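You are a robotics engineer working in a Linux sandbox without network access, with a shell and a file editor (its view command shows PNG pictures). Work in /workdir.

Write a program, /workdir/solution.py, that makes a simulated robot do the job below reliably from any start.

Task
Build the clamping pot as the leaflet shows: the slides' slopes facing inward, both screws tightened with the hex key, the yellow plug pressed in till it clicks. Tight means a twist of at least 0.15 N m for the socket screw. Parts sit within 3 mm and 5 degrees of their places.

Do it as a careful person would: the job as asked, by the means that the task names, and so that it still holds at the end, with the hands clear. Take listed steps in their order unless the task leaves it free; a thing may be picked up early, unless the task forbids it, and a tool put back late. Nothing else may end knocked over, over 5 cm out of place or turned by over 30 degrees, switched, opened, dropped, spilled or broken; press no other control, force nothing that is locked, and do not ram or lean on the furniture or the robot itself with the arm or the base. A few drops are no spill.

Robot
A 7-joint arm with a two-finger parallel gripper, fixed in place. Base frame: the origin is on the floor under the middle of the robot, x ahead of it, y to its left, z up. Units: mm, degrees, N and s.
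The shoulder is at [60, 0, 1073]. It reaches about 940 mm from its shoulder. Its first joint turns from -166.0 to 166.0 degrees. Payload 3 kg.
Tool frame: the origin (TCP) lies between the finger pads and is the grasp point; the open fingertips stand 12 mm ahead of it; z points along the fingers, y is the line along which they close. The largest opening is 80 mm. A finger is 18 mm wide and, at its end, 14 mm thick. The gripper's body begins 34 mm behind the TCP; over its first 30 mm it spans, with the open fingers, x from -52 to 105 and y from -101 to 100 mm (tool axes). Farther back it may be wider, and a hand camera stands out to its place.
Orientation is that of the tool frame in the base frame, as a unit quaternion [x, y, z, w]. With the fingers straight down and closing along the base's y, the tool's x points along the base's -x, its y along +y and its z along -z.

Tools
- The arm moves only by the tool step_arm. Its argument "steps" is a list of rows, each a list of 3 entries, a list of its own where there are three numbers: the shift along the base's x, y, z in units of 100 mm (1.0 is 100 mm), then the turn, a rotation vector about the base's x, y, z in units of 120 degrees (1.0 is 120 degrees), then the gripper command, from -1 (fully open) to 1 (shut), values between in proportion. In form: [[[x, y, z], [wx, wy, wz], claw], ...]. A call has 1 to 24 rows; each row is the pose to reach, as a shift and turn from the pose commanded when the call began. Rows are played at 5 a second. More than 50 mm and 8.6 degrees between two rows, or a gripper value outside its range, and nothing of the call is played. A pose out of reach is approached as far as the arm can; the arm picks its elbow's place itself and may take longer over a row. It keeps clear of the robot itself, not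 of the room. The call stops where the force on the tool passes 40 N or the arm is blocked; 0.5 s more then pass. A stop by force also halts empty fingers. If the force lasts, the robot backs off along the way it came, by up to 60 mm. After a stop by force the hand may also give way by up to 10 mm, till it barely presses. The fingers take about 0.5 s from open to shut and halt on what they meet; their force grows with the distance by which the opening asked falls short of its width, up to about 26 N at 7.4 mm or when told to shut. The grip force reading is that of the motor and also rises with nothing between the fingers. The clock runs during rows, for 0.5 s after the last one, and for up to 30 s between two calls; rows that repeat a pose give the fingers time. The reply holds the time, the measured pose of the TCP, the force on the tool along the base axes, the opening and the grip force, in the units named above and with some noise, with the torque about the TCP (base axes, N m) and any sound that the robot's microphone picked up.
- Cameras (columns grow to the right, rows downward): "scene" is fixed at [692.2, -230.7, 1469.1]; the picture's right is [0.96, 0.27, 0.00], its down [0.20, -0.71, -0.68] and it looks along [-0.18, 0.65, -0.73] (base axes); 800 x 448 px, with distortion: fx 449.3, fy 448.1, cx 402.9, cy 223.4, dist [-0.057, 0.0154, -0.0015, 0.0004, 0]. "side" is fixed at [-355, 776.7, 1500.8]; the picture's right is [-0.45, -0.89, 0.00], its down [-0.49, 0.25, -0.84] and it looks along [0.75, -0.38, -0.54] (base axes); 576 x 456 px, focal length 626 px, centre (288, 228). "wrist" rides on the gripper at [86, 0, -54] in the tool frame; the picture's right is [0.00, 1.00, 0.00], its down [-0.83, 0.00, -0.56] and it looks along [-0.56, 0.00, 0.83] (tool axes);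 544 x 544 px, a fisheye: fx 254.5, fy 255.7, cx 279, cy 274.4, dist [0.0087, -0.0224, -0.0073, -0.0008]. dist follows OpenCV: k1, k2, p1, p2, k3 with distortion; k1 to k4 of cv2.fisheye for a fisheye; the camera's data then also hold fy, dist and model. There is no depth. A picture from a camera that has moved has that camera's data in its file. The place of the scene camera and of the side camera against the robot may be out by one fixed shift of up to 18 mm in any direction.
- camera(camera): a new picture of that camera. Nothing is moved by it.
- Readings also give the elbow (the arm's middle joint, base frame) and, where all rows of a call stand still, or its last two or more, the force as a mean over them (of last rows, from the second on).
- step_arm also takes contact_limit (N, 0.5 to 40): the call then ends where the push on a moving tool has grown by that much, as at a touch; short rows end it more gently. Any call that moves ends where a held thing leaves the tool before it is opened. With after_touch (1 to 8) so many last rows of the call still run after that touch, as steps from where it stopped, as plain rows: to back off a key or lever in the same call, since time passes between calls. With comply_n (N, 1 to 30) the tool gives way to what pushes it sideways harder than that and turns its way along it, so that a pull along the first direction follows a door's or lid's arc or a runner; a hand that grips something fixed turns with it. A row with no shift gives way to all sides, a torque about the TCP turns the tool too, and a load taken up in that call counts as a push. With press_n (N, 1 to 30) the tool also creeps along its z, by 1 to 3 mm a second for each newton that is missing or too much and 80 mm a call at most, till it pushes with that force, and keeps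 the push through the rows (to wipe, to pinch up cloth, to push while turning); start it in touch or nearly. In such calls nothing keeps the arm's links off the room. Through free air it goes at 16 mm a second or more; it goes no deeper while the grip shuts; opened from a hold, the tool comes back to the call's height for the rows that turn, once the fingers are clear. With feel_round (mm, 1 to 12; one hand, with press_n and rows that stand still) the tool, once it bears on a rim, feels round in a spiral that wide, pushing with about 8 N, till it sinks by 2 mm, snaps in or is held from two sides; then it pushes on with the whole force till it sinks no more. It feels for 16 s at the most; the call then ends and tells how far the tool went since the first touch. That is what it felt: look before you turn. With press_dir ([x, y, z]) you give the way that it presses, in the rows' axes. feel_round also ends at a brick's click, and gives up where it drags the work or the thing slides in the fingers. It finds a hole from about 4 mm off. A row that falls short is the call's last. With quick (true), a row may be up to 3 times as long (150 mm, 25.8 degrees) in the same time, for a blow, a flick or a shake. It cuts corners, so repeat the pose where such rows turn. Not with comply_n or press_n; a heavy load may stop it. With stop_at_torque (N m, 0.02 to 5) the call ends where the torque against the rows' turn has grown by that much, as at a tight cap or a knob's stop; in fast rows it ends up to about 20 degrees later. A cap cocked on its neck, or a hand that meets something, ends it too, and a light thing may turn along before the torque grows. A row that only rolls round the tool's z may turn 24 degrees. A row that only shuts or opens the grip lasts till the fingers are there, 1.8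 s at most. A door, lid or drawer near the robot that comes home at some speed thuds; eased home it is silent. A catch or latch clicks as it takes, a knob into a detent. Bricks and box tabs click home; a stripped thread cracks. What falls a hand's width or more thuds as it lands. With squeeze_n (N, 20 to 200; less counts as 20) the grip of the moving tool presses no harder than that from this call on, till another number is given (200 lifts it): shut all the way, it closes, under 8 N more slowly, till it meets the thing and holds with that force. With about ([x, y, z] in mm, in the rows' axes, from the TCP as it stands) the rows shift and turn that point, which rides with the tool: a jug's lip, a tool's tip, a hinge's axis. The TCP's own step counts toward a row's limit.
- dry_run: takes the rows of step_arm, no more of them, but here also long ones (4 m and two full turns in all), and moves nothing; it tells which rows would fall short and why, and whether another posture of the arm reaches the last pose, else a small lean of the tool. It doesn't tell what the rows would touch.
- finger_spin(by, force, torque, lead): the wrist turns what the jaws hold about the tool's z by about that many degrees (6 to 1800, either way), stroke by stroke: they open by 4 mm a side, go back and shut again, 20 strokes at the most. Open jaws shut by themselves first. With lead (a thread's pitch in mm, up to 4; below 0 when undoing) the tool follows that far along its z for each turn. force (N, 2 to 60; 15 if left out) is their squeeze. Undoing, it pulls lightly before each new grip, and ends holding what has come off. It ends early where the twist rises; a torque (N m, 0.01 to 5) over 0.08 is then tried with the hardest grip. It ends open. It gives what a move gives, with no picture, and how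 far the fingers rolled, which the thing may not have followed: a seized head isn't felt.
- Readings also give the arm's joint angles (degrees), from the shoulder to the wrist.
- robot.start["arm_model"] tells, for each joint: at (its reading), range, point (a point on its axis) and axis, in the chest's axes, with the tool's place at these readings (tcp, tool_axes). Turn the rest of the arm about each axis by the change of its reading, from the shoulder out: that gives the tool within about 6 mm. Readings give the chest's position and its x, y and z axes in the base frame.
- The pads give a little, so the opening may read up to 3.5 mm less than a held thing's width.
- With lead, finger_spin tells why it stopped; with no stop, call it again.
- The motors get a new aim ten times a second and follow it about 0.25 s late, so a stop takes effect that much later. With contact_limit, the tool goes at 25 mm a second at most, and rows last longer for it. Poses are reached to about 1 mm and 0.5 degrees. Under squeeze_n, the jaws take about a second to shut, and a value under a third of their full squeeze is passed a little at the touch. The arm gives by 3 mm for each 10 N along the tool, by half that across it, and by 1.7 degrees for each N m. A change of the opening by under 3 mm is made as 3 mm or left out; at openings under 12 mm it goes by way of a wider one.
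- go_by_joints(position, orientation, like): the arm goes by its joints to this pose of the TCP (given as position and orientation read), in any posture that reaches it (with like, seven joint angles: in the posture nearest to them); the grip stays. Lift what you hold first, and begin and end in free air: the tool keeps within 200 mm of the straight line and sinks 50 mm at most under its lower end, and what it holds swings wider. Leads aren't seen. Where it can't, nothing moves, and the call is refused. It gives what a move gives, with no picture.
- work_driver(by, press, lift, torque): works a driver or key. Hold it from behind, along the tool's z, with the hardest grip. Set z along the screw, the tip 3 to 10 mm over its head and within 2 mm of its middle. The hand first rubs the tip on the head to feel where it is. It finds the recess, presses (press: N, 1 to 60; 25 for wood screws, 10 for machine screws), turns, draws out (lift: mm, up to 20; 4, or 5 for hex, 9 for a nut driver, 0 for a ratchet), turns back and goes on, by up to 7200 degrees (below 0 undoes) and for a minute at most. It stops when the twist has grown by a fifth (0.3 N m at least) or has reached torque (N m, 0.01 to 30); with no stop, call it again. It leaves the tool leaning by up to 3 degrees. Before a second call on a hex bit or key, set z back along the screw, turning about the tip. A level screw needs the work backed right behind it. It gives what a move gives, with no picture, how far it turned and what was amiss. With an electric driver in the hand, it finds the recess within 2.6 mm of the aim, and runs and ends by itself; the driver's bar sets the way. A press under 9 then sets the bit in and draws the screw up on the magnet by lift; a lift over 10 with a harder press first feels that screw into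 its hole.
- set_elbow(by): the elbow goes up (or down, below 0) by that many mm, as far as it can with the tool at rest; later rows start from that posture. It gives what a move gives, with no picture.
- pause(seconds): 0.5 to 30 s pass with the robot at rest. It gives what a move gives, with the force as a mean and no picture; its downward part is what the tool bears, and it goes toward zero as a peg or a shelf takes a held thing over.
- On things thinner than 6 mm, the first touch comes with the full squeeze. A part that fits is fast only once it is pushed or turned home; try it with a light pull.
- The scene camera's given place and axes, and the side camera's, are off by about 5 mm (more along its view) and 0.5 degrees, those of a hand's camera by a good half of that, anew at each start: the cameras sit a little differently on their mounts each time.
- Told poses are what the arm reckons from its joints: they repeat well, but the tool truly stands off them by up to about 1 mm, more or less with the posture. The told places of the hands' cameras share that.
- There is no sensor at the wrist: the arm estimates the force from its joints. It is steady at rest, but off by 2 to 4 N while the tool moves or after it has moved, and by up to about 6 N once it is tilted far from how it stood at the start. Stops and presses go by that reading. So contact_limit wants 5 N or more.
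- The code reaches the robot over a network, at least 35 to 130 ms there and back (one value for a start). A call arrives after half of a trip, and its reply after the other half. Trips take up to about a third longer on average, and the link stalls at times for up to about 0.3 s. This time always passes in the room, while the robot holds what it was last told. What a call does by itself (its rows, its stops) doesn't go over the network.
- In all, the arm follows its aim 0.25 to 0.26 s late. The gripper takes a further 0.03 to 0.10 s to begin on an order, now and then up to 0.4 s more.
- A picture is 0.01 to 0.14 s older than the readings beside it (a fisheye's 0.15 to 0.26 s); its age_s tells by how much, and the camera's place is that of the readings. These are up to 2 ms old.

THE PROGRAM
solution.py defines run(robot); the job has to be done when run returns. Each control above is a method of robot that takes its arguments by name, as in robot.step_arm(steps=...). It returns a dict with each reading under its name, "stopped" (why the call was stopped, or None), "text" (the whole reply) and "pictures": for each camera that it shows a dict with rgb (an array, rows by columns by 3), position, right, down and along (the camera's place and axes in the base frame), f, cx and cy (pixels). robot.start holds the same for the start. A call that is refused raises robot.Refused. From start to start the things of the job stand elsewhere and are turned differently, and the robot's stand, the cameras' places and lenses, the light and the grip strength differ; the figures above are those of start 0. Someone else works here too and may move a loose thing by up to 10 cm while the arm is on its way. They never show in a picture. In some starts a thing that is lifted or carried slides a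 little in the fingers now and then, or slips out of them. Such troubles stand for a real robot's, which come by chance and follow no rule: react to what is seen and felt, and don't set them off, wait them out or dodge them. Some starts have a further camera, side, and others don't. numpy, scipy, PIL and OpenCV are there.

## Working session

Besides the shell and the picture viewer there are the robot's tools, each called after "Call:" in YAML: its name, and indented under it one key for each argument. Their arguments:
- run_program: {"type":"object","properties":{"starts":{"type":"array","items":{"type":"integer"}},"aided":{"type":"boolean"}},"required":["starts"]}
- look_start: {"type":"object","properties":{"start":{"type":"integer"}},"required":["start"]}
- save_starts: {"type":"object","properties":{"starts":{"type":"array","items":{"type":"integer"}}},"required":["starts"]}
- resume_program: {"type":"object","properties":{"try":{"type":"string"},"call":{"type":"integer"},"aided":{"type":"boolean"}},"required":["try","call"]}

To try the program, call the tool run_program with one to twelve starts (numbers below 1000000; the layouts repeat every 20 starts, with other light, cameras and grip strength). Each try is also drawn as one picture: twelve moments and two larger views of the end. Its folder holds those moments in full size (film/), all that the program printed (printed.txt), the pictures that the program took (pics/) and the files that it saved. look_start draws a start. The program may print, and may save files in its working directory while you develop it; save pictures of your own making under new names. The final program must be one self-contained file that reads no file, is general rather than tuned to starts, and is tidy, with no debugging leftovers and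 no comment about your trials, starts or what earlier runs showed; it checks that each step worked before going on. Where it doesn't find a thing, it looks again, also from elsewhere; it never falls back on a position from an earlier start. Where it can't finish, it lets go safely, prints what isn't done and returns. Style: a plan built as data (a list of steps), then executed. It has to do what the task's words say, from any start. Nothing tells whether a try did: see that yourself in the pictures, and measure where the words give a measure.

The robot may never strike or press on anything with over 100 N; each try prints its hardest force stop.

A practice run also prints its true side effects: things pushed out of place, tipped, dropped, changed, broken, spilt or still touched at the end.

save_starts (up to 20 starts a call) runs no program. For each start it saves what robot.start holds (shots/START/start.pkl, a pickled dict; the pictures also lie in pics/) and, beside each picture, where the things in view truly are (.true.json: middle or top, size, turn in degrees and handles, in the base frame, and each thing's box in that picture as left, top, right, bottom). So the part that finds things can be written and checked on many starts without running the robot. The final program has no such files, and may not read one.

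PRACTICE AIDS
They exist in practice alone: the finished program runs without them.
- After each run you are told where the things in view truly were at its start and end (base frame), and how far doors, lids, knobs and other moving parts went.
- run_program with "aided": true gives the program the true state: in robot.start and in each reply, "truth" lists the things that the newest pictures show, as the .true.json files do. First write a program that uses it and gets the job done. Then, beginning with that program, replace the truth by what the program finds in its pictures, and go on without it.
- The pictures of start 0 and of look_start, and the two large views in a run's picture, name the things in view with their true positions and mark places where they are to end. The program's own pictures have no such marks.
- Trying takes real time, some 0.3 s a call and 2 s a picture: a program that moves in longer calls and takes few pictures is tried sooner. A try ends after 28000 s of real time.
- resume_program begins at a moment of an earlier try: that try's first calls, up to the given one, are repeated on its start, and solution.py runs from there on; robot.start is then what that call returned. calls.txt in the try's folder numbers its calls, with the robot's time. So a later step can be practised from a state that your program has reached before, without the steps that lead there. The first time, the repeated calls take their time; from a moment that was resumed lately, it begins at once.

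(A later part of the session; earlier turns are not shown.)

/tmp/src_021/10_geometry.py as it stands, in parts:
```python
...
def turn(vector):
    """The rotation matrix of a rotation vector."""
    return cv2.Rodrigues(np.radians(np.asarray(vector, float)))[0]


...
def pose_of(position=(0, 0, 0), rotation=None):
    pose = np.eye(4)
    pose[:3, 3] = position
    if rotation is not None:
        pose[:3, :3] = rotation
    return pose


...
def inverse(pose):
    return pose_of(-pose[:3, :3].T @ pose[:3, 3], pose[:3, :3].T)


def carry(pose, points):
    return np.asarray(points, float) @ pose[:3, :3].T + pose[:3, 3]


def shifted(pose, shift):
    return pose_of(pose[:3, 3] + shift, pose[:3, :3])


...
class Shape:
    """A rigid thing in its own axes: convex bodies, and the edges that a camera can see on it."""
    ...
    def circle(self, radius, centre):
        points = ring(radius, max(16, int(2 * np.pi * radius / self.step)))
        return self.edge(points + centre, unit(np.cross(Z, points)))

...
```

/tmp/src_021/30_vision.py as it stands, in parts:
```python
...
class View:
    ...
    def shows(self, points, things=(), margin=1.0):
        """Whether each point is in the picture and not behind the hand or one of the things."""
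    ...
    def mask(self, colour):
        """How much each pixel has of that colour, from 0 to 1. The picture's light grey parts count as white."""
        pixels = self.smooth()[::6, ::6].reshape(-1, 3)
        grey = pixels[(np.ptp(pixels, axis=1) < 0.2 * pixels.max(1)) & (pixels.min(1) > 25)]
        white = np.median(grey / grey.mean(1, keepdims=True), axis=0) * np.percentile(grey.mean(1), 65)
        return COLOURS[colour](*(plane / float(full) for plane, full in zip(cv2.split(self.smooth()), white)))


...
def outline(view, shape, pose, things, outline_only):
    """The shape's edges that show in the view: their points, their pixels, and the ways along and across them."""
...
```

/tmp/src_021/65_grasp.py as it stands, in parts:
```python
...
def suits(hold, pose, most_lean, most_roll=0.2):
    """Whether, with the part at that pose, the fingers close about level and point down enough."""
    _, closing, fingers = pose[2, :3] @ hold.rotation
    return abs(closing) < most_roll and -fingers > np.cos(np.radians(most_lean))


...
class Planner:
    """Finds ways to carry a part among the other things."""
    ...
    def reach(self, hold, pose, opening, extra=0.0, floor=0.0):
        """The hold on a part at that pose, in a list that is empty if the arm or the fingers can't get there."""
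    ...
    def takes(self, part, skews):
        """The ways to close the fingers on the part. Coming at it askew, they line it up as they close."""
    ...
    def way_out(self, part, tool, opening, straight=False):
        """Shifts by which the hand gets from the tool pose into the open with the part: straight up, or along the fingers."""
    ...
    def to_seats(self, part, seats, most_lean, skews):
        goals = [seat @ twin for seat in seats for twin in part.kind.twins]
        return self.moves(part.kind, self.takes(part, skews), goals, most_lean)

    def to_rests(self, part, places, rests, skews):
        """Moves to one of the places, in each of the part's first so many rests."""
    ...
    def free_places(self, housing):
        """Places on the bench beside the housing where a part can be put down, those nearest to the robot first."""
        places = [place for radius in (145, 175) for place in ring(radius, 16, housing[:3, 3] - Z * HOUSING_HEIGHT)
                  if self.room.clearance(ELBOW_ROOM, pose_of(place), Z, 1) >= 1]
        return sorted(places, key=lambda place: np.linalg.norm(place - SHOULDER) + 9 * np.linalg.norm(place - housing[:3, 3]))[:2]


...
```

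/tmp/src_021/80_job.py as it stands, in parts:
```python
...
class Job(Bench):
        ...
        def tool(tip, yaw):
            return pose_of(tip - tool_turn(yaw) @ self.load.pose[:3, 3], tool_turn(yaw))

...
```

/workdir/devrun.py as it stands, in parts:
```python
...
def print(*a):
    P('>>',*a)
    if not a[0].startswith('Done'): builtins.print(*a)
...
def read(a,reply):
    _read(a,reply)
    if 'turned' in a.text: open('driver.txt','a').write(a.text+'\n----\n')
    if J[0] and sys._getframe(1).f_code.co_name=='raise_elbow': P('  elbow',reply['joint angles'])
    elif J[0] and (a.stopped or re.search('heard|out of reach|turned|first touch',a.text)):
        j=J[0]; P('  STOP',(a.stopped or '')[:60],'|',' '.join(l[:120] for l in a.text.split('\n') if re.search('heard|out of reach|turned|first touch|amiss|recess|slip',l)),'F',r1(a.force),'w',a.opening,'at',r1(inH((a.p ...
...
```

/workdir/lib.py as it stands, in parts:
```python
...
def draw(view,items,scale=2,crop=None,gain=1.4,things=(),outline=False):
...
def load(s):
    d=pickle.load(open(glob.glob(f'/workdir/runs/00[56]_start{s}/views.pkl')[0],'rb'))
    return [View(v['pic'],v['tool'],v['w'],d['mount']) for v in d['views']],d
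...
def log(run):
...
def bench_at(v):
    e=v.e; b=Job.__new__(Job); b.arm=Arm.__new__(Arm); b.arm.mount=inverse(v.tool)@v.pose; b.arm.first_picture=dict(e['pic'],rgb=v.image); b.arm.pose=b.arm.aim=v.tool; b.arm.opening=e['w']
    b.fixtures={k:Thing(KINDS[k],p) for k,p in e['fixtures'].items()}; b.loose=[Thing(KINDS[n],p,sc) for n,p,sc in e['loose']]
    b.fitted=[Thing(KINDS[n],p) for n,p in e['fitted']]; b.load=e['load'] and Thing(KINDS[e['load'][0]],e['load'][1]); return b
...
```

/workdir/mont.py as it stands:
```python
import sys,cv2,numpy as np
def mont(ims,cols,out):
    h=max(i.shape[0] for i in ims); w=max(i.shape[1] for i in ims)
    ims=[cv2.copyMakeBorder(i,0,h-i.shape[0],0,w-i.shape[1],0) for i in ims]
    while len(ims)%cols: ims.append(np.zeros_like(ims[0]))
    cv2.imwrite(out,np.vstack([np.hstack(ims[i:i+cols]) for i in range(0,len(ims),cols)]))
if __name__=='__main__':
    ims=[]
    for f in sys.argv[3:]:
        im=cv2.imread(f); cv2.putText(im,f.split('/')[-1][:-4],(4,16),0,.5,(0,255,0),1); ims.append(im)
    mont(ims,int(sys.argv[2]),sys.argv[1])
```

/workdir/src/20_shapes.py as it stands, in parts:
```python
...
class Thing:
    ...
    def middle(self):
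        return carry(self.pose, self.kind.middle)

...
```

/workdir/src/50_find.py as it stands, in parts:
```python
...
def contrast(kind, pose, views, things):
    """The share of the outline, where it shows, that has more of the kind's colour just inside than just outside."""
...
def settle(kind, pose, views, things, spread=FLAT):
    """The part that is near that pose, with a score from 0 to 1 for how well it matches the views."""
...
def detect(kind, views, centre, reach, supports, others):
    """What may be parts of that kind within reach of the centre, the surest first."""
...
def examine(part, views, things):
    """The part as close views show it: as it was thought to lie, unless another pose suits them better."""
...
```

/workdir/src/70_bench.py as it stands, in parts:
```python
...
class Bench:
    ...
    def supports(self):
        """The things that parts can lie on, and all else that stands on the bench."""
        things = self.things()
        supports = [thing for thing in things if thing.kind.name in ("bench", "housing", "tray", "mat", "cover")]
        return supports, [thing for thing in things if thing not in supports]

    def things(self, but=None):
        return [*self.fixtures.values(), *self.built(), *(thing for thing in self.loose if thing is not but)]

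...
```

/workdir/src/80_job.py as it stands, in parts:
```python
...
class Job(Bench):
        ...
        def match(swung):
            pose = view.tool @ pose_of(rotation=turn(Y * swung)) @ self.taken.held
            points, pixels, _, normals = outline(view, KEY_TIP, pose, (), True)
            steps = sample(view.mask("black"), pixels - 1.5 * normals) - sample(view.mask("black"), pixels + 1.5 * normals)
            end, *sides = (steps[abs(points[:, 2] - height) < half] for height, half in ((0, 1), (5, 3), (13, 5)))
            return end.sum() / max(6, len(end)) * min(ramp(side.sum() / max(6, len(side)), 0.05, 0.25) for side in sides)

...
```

View /tmp/a.png

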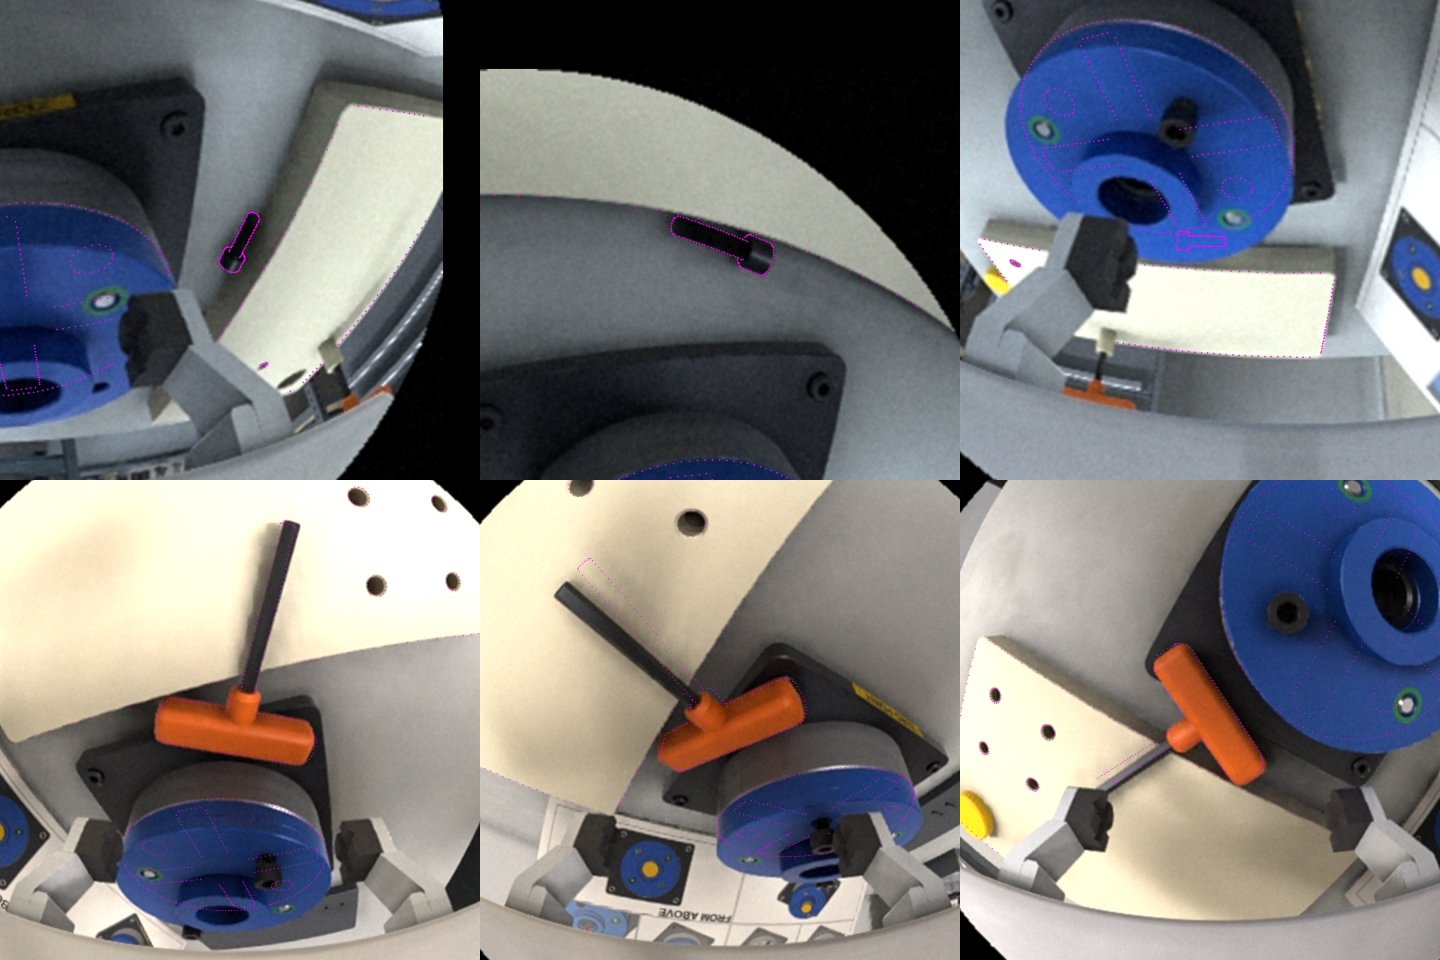

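```bash
cd /workdir && cat > /tmp/t78.py <<'EOF'
exec(open('/workdir/lib.py').read())
run='022_start78'; V=log(run); i,pose=pickle.load(open(f'/tmp/{run}.pkl','rb')); b=bench_at(V[i]); k=KINDS['screw']; p=Thing(k,pose)
T=b.fixtures['tray'].pose
print('in tray',carry(inverse(T),carry(pose,[(0,0,0),(0,0,29),(0,0,33)])),'in housing',carry(inverse(b.housing),carry(pose,[(0,0,0),(0,0,33)])))
pl=Planner(b.things()); places=pl.free_places(b.housing); print(places)
for nm,sk in (('sq',SQUARE),('ask',ASKEW),('cross',CROSSWISE)):
    t=pl.takes(p,sk); print(nm,len(t),collections.Counter(x.hold.width for x in t))
    ok=0
    for x in t:
        j=(x.costs+x.hold.costs).argmin(); tool=x.pose@pose_of(x.hold.places[j],x.hold.rotation)
        if pl.way_out(Thing(k,x.pose),tool,x.opening):
            ok+=1
            if ok<6: print('  ',x.hold.width,x.opening,(x.costs+x.hold.costs)[j].round(1),tool[:3,2],tool[:3,1])
    print(' way ok',ok, 'to rests',len(list(pl.to_rests(p,places,1,sk))))
EOF
python3 /tmp/t78.py; grep -h -n "confirm screw\|Mishap\|survey\|move" runs/022_start78/dev.txt | cut -c1-160 | sed -n '14,34p'
```

```text
in tray [[-84.84  63.84 -21.14]
 [-88.22  35.27 -17.47]
 [-88.68  31.33 -16.97]] in housing [[-129.13    9.15  -41.32]
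 [-118.17   39.99  -37.13]]
[array([438.9 , 404.96, 739.46]), array([478.91, 364.95, 739.46])]
sq 0 Counter()
 way ok 0 to rests 0
ask 37 Counter({33: 37})
   33 47.0 10.8 [-0.09 -0.09 -0.99] [-0.69 -0.72  0.13]
   33 41.0 6.8 [-0.09 -0.09 -0.99] [-0.69 -0.72  0.13]
   33 41.0 7.0 [-0.15 -0.03 -0.99] [-0.69 -0.72  0.13]
   33 41.0 10.2 [-0.21  0.03 -0.98] [-0.69 -0.72  0.13]
   33 41.0 10.3 [-0.21  0.03 -0.98] [ 0.69  0.72 -0.13]
 way ok 5 to rests 167
cross 0 Counter()
 way ok 0 to rests 0
102:[663 c371 #114] move -0/-0 -> 0/-0 w 54 66.0 cost 0.5  ways 1
110:[712 c397 #122] confirm screw [803.4, 284.5, 744.9] 0 0.65 [-0.2, 0.0, -0.1] lean 83 [-0.2, 0.5, 0.2]
111:[712 c398 #122] move -2/7 -> -2/0 w 8 18.4 cost 12.0 stage ways 1
115:[764 c417 #126] confirm screw [478.9, 365.0, 745.1] 0 0.84 [-1.5, -1.8, -0.3] lean 83 [-0.4, -0.2, 0.2]
116:[764 c418 #126] move -33/-0 -> 50/0 w 13 25.0 cost 9.2  ways 1
124:[815 c442 #133] confirm screw [650.9, 399.1, 745.0] 0 0.20 [-0.7, 0.4, 0.0] lean 82 [0.7, -0.5, -0.1]
125:[815 c442 #133] >> Mishap: no screw could be taken.
127:[911 c490 #155] confirm screw [606.6, 538.9, 756.5] 0 0.04 [-3.7, -0.3, -0.0] lean 83 [-54.0, -7.6, 43.5]
128:[933 c498 #158] confirm screw [539.5, 417.0, 756.7] 0 0.25 [-1.9, -1.4, 0.7] lean 82 [113.5, -16.6, -12.4]
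129:[954 c506 #161] confirm screw [577.3, 554.3, 756.2] 0 0.27 [19.4, -9.1, 0.9] lean 82 [-47.7, -14.3, 42.9]
130:[962 c510 #163] confirm screw [650.9, 399.2, 745.2] 0 0.16 [-0.1, -0.5, -0.1] lean 83 [0.2, 0.3, -0.1]
131:[962 c510 #163] survey 6 key0:66 plu0:83
133:[962 c510 #163] >> Mishap: no screw could be taken.
135:[1061 c561 #187] confirm screw [618.9, 523.2, 756.5] 0 0.16 [-31.4, 29.1, 0.3] lean 82 [-38.5, -21.2, 43.2]
136:[1076 c568 #190] confirm screw [587.9, 551.3, 756.1] 0 0.21 [0.0, -1.5, -0.1] lean 84 [-38.9, -18.9, 44.0]
137:[1098 c576 #193] confirm screw [512.2, 433.3, 756.6] 0 0.16 [42.5, 38.3, 64.3] lean 82 [-5.7, 59.4, -20.9]
138:[1119 c584 #196] confirm screw [605.0, 539.4, 756.5] 0 0.12 [1.5, -0.7, 0.1] lean 83 [-57.5, -7.7, 43.5]
139:[1119 c584 #196] survey 6 key0:69 plu0:82
141:[1119 c584 #196] >> Mishap: no screw could be taken.
143:[1234 c648 #226] confirm screw [578.2, 557.5, 756.0] 0 0.21 [12.8, -9.7, 1.0] lean 82 [-42.0, -16.8, 43.0]
144:[1242 c652 #228] confirm screw [650.7, 398.8, 744.8] 0 0.18 [0.1, 0.4, -0.4] lean 84 [0.3, -0.1, 0.6]
```

```bash
cd /workdir && cat > /tmp/t78.py <<'EOF'
exec(open('/workdir/lib.py').read())
run='022_start78'; V=log(run); i,pose=pickle.load(open(f'/tmp/{run}.pkl','rb')); k=KINDS['screw']; p=Thing(k,pose)
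rows=[[],[]]
for i in (131,132,161,162,226,227):
    v=V[i]; b=bench_at(v); th=b.things()
    q,a=fit(k.shape,pose,[v],(.3,.3,.1,.1,.1,.5),(2,1.5),th)
    print(i,v.tag[:50],'agree %.2f contrast %.2f'%(a,contrast(k,pose,[v],th)),len(outline(v,k.shape,pose,th,True)[0]),len(outline(v,k.shape,pose,(),True)[0]),v.shows(p.middle[None],th))
    rows[0].append(cv2.resize(draw(v,[(k.shape,pose)],scale=4,crop=(p.middle,60),gain=1.6,things=th),(250,250),interpolation=cv2.INTER_AREA))
    w=copy.copy(v); w.image=np.dstack([v.mask('black')*255]*3)
    rows[1].append(cv2.resize(draw(w,[],scale=4,crop=(p.middle,60),gain=1),(250,250),interpolation=cv2.INTER_AREA))
cv2.imwrite('/tmp/a.png',np.vstack([np.hstack(r) for r in rows]))
EOF
python3 /tmp/t78.py
```

```text
131 look_from/look_at/look_closely/confirm/choose/brin agree 0.41 contrast 0.43 104 104 [ True]
132 look_from/look_at/look_closely/confirm/choose/brin agree 0.32 contrast 0.44 103 103 [ True]
161 look_from/look_at/look_closely/confirm/take_stock/ agree 0.38 contrast 0.44 104 104 [ True]
162 look_from/look_at/look_closely/confirm/take_stock/ agree 0.30 contrast 0.41 103 103 [ True]
226 look_from/look_at/look_closely/confirm/take_stock/ agree 0.41 contrast 0.50 104 104 [ True]
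227 look_from/look_at/look_closely/confirm/take_stock/ agree 0.33 contrast 0.44 103 103 [ True]
```

View /tmp/a.png

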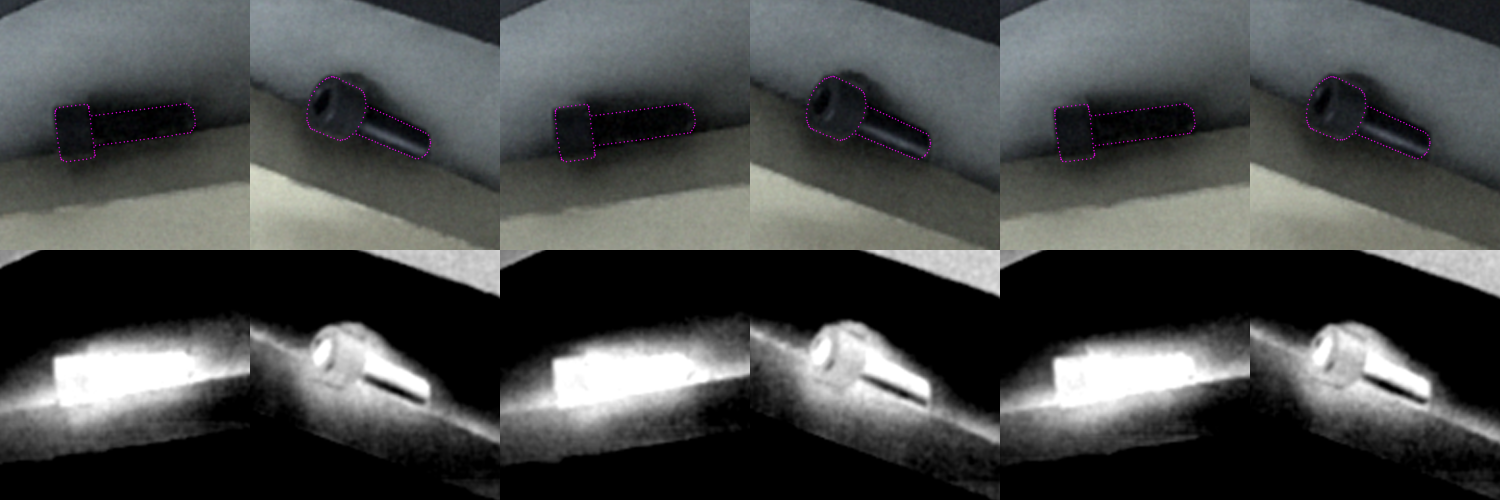

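```bash
cd /workdir && grep -h survey runs/022_start78/dev.txt | cut -c1-200; cat > /tmp/t78.py <<'EOF'
exec(open('/workdir/lib.py').read())
k=KINDS['screw']; ims=[]
for run in ('022_start78','021_start70'):
  V=log(run)
  for l in open(f'/workdir/runs/{run}/dev.txt'):
    m=re.match(r'\[\d+ c\d+ #(\d+)\] confirm screw (\[.*?\]) \d (\S+) (\[.*?\])',l)
    if m and float(m[3])<0.55:
        n=int(m[1]); c=np.array(eval(m[2]))+eval(m[4]); v=V[n-1]; b=bench_at(v)
        print(run,n,m[3],carry(inverse(b.housing),c).round())
        im=cv2.resize(draw(v,[(Shape(3).circle(16,(0,0,0)),pose_of(c))],scale=3,crop=(c,70),gain=1.8),(200,200),interpolation=cv2.INTER_AREA)
        cv2.putText(im,m[3],(3,15),0,.5,(0,255,255)); ims.append(im)
ims=ims[:32]
while len(ims)%8: ims.append(0*ims[0])
cv2.imwrite('/tmp/a.png',np.vstack([np.hstack(ims[k:k+8]) for k in range(0,len(ims),8)]))
EOF
python3 /tmp/t78.py
```

```text
[70 c40 #20] survey 6 cov0:78 key0:65 plu0:76 bus0:62 sli0:77 sli0:77 sli0:74 sli0:68 spr0:74 spr0:70 spr0:65 spr0:62 scr0:77 scr0:61 pin0:77 pin0:70
[962 c510 #163] survey 6 key0:66 plu0:83
[1119 c584 #196] survey 6 key0:69 plu0:82
[1263 c660 #231] survey 6 key0:73 plu0:82
[1386 c723 #261] survey 6 key0:75 plu0:84 scr0:51
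[1530 c805 #300] survey 6 key0:72 plu0:84 scr0:31
[1761 c915 #350] survey 6 key0:69 plu0:81
022_start78 133 0.20 [-122.   25.  -39.]Traceback (most recent call last):
  File "/tmp/t78.py", line 10, in <module>
    im=cv2.resize(draw(v,[(Shape(3).circle(16,(0,0,0)),pose_of(c))],scale=3,crop=(c,70),gain=1.8),(200,200),interpolation=cv2.INTER_AREA)
                  ~~~~^^^^^^^^^^^^^^^^^^^^^^^^^^^^^^^^^^^^^^^^^^^^^^^^^^^^^^^^^^^^^^^^^^^^^^^^^^^
  File "<string>", line 11, in draw
  File "/workdir/src/30_vision.py", line 53, in shows
    shown &= ~solid.hides(local, eye, min(margin, 1.0))
              ~~~~~~~~~~~^^^^^^^^^^^^^^^^^^^^^^^^^^^^^^
  File "/workdir/src/10_geometry.py", line 140, in hides
    hidden[near] = enters < np.where(rate > 0, crossing, 1).min(1, initial=1)
    ~~~~~~^^^^^^
IndexError: too many indices for array: array is 1-dimensional, but 2 were indexed
```

View /tmp/a.png

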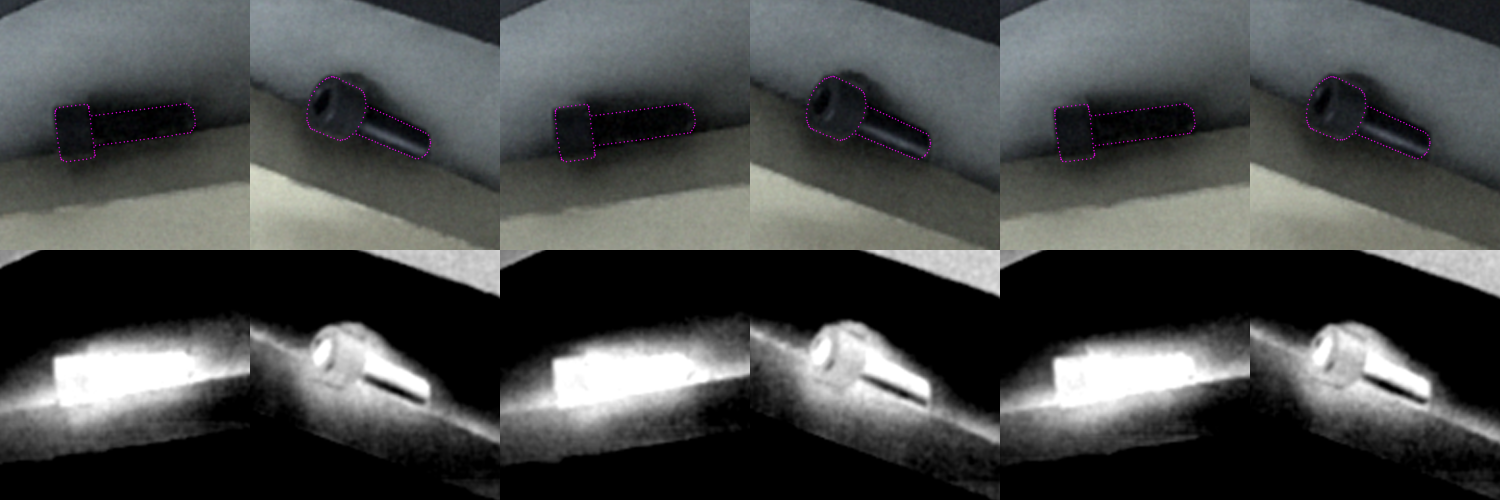

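```bash
cd /workdir && sed -i 's/draw(v,\[(Shape(3).circle(16,(0,0,0)),pose_of(c))\]/draw(v,[]/' /tmp/t78.py && python3 /tmp/t78.py
```

```text
022_start78 133 0.20 [-122.   25.  -39.]
022_start78 155 0.04 [ -8. -68. -27.]
022_start78 158 0.25 [-19.  71. -27.]
022_start78 161 0.27 [  0. -70. -27.]
022_start78 163 0.16 [-123.   25.  -39.]
022_start78 187 0.16 [ 12. -71. -27.]
022_start78 190 0.21 [ 10. -70. -28.]
022_start78 193 0.16 [-3. 14. 37.]
022_start78 196 0.12 [-11. -70. -27.]
022_start78 226 0.21 [  6. -70. -27.]
022_start78 228 0.18 [-123.   24.  -40.]
022_start78 231 0.12 [ 27. -77.  23.]
022_start78 261 0.51 [-68.  69. -34.]
022_start78 263 0.16 [-69.  71. -34.]
022_start78 298 0.31 [  8. -70. -28.]
022_start78 300 0.16 [-123.   25.  -39.]
022_start78 303 0.31 [  8. -70. -28.]
022_start78 341 0.29 [-123.   25.  -39.]
022_start78 343 0.16 [ 11. -72. -27.]
022_start78 347 0.19 [  2. -71. -27.]
022_start78 350 0.16 [ -7. -70. -27.]
021_start70 138 0.29 [  68. -162.  -39.]
021_start70 156 0.15 [-5. 11. 38.]
021_start70 156 0.00 [ -36. -398.  -39.]
021_start70 158 0.29 [  68. -161.  -39.]
021_start70 188 0.15 [ 12.  70. -27.]
021_start70 190 0.32 [  68. -162.  -39.]
021_start70 192 0.29 [  68. -163.  -39.]
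021_start70 215 0.15 [ 36.  61. -27.]
021_start70 218 0.18 [ -5. -71. -26.]
021_start70 220 0.26 [  68. -162.  -39.]
021_start70 249 0.21 [  4. -71. -27.]
021_start70 251 0.35 [-24. -70. -27.]
021_start70 253 0.34 [-27. -70. -27.]
021_start70 284 0.17 [ 38.  61. -27.]
021_start70 286 0.40 [-21. -68. -27.]
021_start70 288 0.43 [-27. -69. -31.]
021_start70 291 0.30 [-27. -68. -31.]
021_start70 323 0.00 [ -91. -453.  -38.]
021_start70 326 0.34 [ -1.  70. -16.]
021_start70 328 0.28 [  68. -162.  -39.]
021_start70 330 0.32 [ -7.  71. -16.]
021_start70 365 0.20 [ 19.  68. -16.]
021_start70 368 0.38 [-13.  70. -16.]
021_start70 370 0.33 [ -4.  70. -16.]
```

View /tmp/a.png

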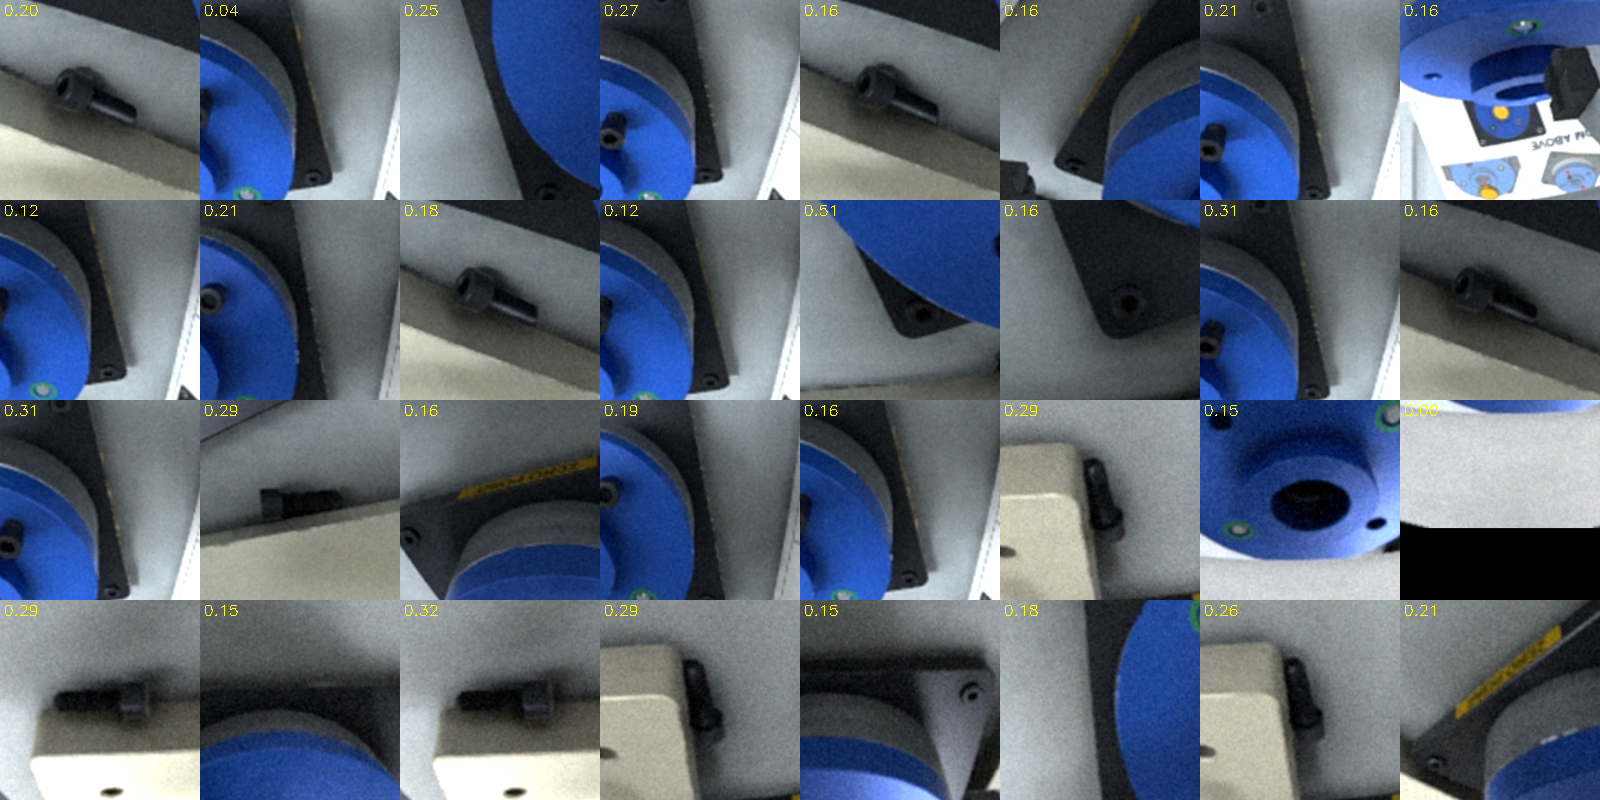

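```bash
cd /workdir && cat > /tmp/t81.py <<'EOF'
exec(open('/workdir/lib.py').read())
run='022_start81'; V=log(run); k=KINDS['key']
views=V[175:178]; b=bench_at(views[-1]); print([v.tag[:40] for v in views])
f=detect(k,views,np.array([605.7,317.7,763.7]),25+k.radius,*b.supports()); p=examine(f[0],views,b.things()); print(p.score,p.middle,p.pose[:3,2],p.pose[:3,0],p.pose[:3,3])
pickle.dump(p.pose,open('/tmp/key81.pkl','wb'))
cv2.imwrite('/tmp/a.png',np.hstack([cv2.resize(draw(v,[(k.shape,p.pose)],scale=3,crop=(carry(p.pose,Z*60),150),gain=1.5),(480,480),interpolation=cv2.INTER_AREA) for v in views]))
pl=Planner(b.things()); places=pl.free_places(b.housing); T=b.fixtures['tray'].pose
goals=[shifted(T@s,18*Z) for s in KEY_UP.seats]
for nm,sk in (('sq',SQUARE),('rol',ROLLED)):
    t=pl.takes(p,sk); print(nm,len(t),collections.Counter(x.hold.width for x in t))
    ok=0
    for x in t:
        j=(x.costs+x.hold.costs).argmin(); tool=x.pose@pose_of(x.hold.places[j],x.hold.rotation)
        w=pl.way_out(Thing(k,x.pose),tool,x.opening); ok+=bool(w)
        puts=[put for g in goals for tw in k.twins if suits(x.hold,g@tw,55) for put in pl.reach(x.hold,g@tw,12.5)]
        if nm=='sq': print('  ',x.opening,(x.costs+x.hold.costs)[j].round(1),'z',tool[:3,2],'in key',x.hold.rotation[:,2],'x',tool[:3,0],bool(w),len(puts),sum(bool(pl.way_out(Thing(k,u.pose),u.pose@pose_of(x.hold.places[j],x.hold.rotation),12.5,True)) for u in puts))
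    print(' way ok',ok, 'to rests',len(list(pl.to_rests(p,places,1,sk))),'seats',len(list(pl.to_seats(p,goals,55,sk))))
EOF
python3 /tmp/t81.py
```

```text
['look_from/look_at/look_closely/confirm/c', 'look_from/look_at/look_closely/confirm/c', 'look_from/look_at/look_closely/confirm/c']
0.5639534671867472 [610.01 306.98 764.48] [-0.32  0.95  0.02] [0.95 0.32 0.01] [639.03 220.75 762.6 ]
sq 0 Counter()
 way ok 0 to rests 0 seats 0
rol 0 Counter()
 way ok 0 to rests 0 seats 0
```

View /tmp/a.png

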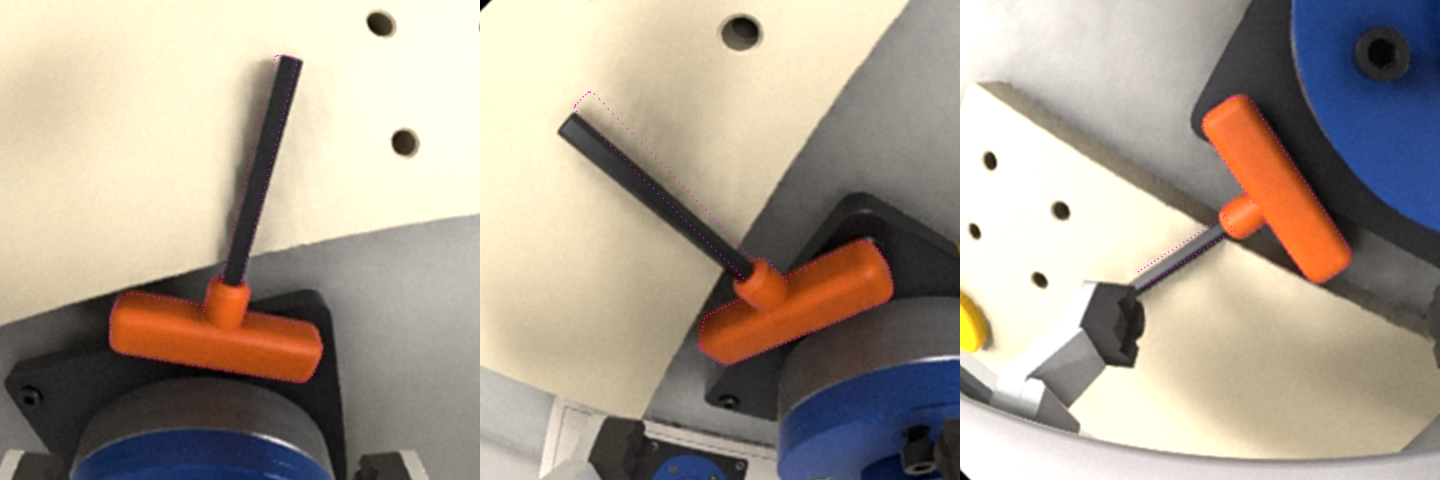

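```bash
cd /workdir && cat > /tmp/t81b.py <<'EOF'
exec(open('/workdir/lib.py').read())
run='022_start81'; V=log(run); k=KINDS['key']; pose=pickle.load(open('/tmp/key81.pkl','rb'))
c=[i for i,e in enumerate(V.raw) if 'confirm' in e['tag'] and 'choose' in e['tag'] and i>170]
for g in (c[:3],c[-3:]):
  views=[V[i] for i in g]; b=bench_at(views[-1]); th=b.things()
  for a in range(-16,17,4):
    p=pose@pose_of(k.middle,turn(X*a))@pose_of(-k.middle)
    t0=time.time(); s=settle(k,p,views,th,LEANING); q,ag=fit(k.shape,p,views,LEANING,(3.5,2,1.5),th)
    print(a,'settle %.2f'%s.score,s.pose[:3,3],'crisp only %.2f'%ag,q[:3,3],'%.2f'%(time.time()-t0))
EOF
python3 /tmp/t81b.py
```

```text
-16 settle 0.39 [636.75 224.16 794.8 ] crisp only 0.37 [638.89 223.43 786.33] 0.11
-12 settle 0.42 [639.01 222.95 783.09] crisp only 0.44 [638.39 222.36 779.95] 0.08
-8 settle 0.63 [639.28 220.79 774.58] crisp only 0.64 [638.9  220.7  775.36] 0.08
-4 settle 0.55 [638.22 220.43 767.93] crisp only 0.55 [638.41 220.37 768.85] 0.08
0 settle 0.57 [637.83 220.39 764.81] crisp only 0.61 [638.98 220.83 760.85] 0.08
4 settle 0.59 [638.96 220.83 760.45] crisp only 0.62 [638.9  220.83 760.39] 0.08
8 settle 0.60 [638.94 220.86 760.15] crisp only 0.62 [638.88 220.92 758.61] 0.07
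12 settle 0.59 [638.9  220.95 758.05] crisp only 0.55 [638.96 221.52 750.4 ] 0.07
16 settle 0.48 [638.83 221.75 747.87] crisp only 0.46 [638.67 223.05 742.4 ] 0.07
-16 settle 0.42 [639.88 224.35 791.85] crisp only 0.35 [638.   223.51 786.93] 0.10
-12 settle 0.41 [639.44 222.57 783.93] crisp only 0.44 [639.1  221.73 779.8 ] 0.08
-8 settle 0.54 [639.09 220.48 772.13] crisp only 0.64 [638.93 220.57 775.17] 0.08
-4 settle 0.49 [638.71 220.28 768.55] crisp only 0.54 [638.77 220.3  770.46] 0.09
0 settle 0.54 [637.97 220.24 764.39] crisp only 0.60 [639.05 220.8  760.37] 0.09
4 settle 0.58 [638.84 220.85 758.42] crisp only 0.61 [638.86 220.94 757.72] 0.08
8 settle 0.58 [638.84 220.93 757.16] crisp only 0.60 [638.91 221.09 755.87] 0.08
12 settle 0.56 [638.9  221.07 755.57] crisp only 0.52 [638.56 221.51 752.13] 0.08
16 settle 0.52 [638.78 221.45 750.8 ] crisp only 0.40 [638.08 223.64 740.25] 0.08
```

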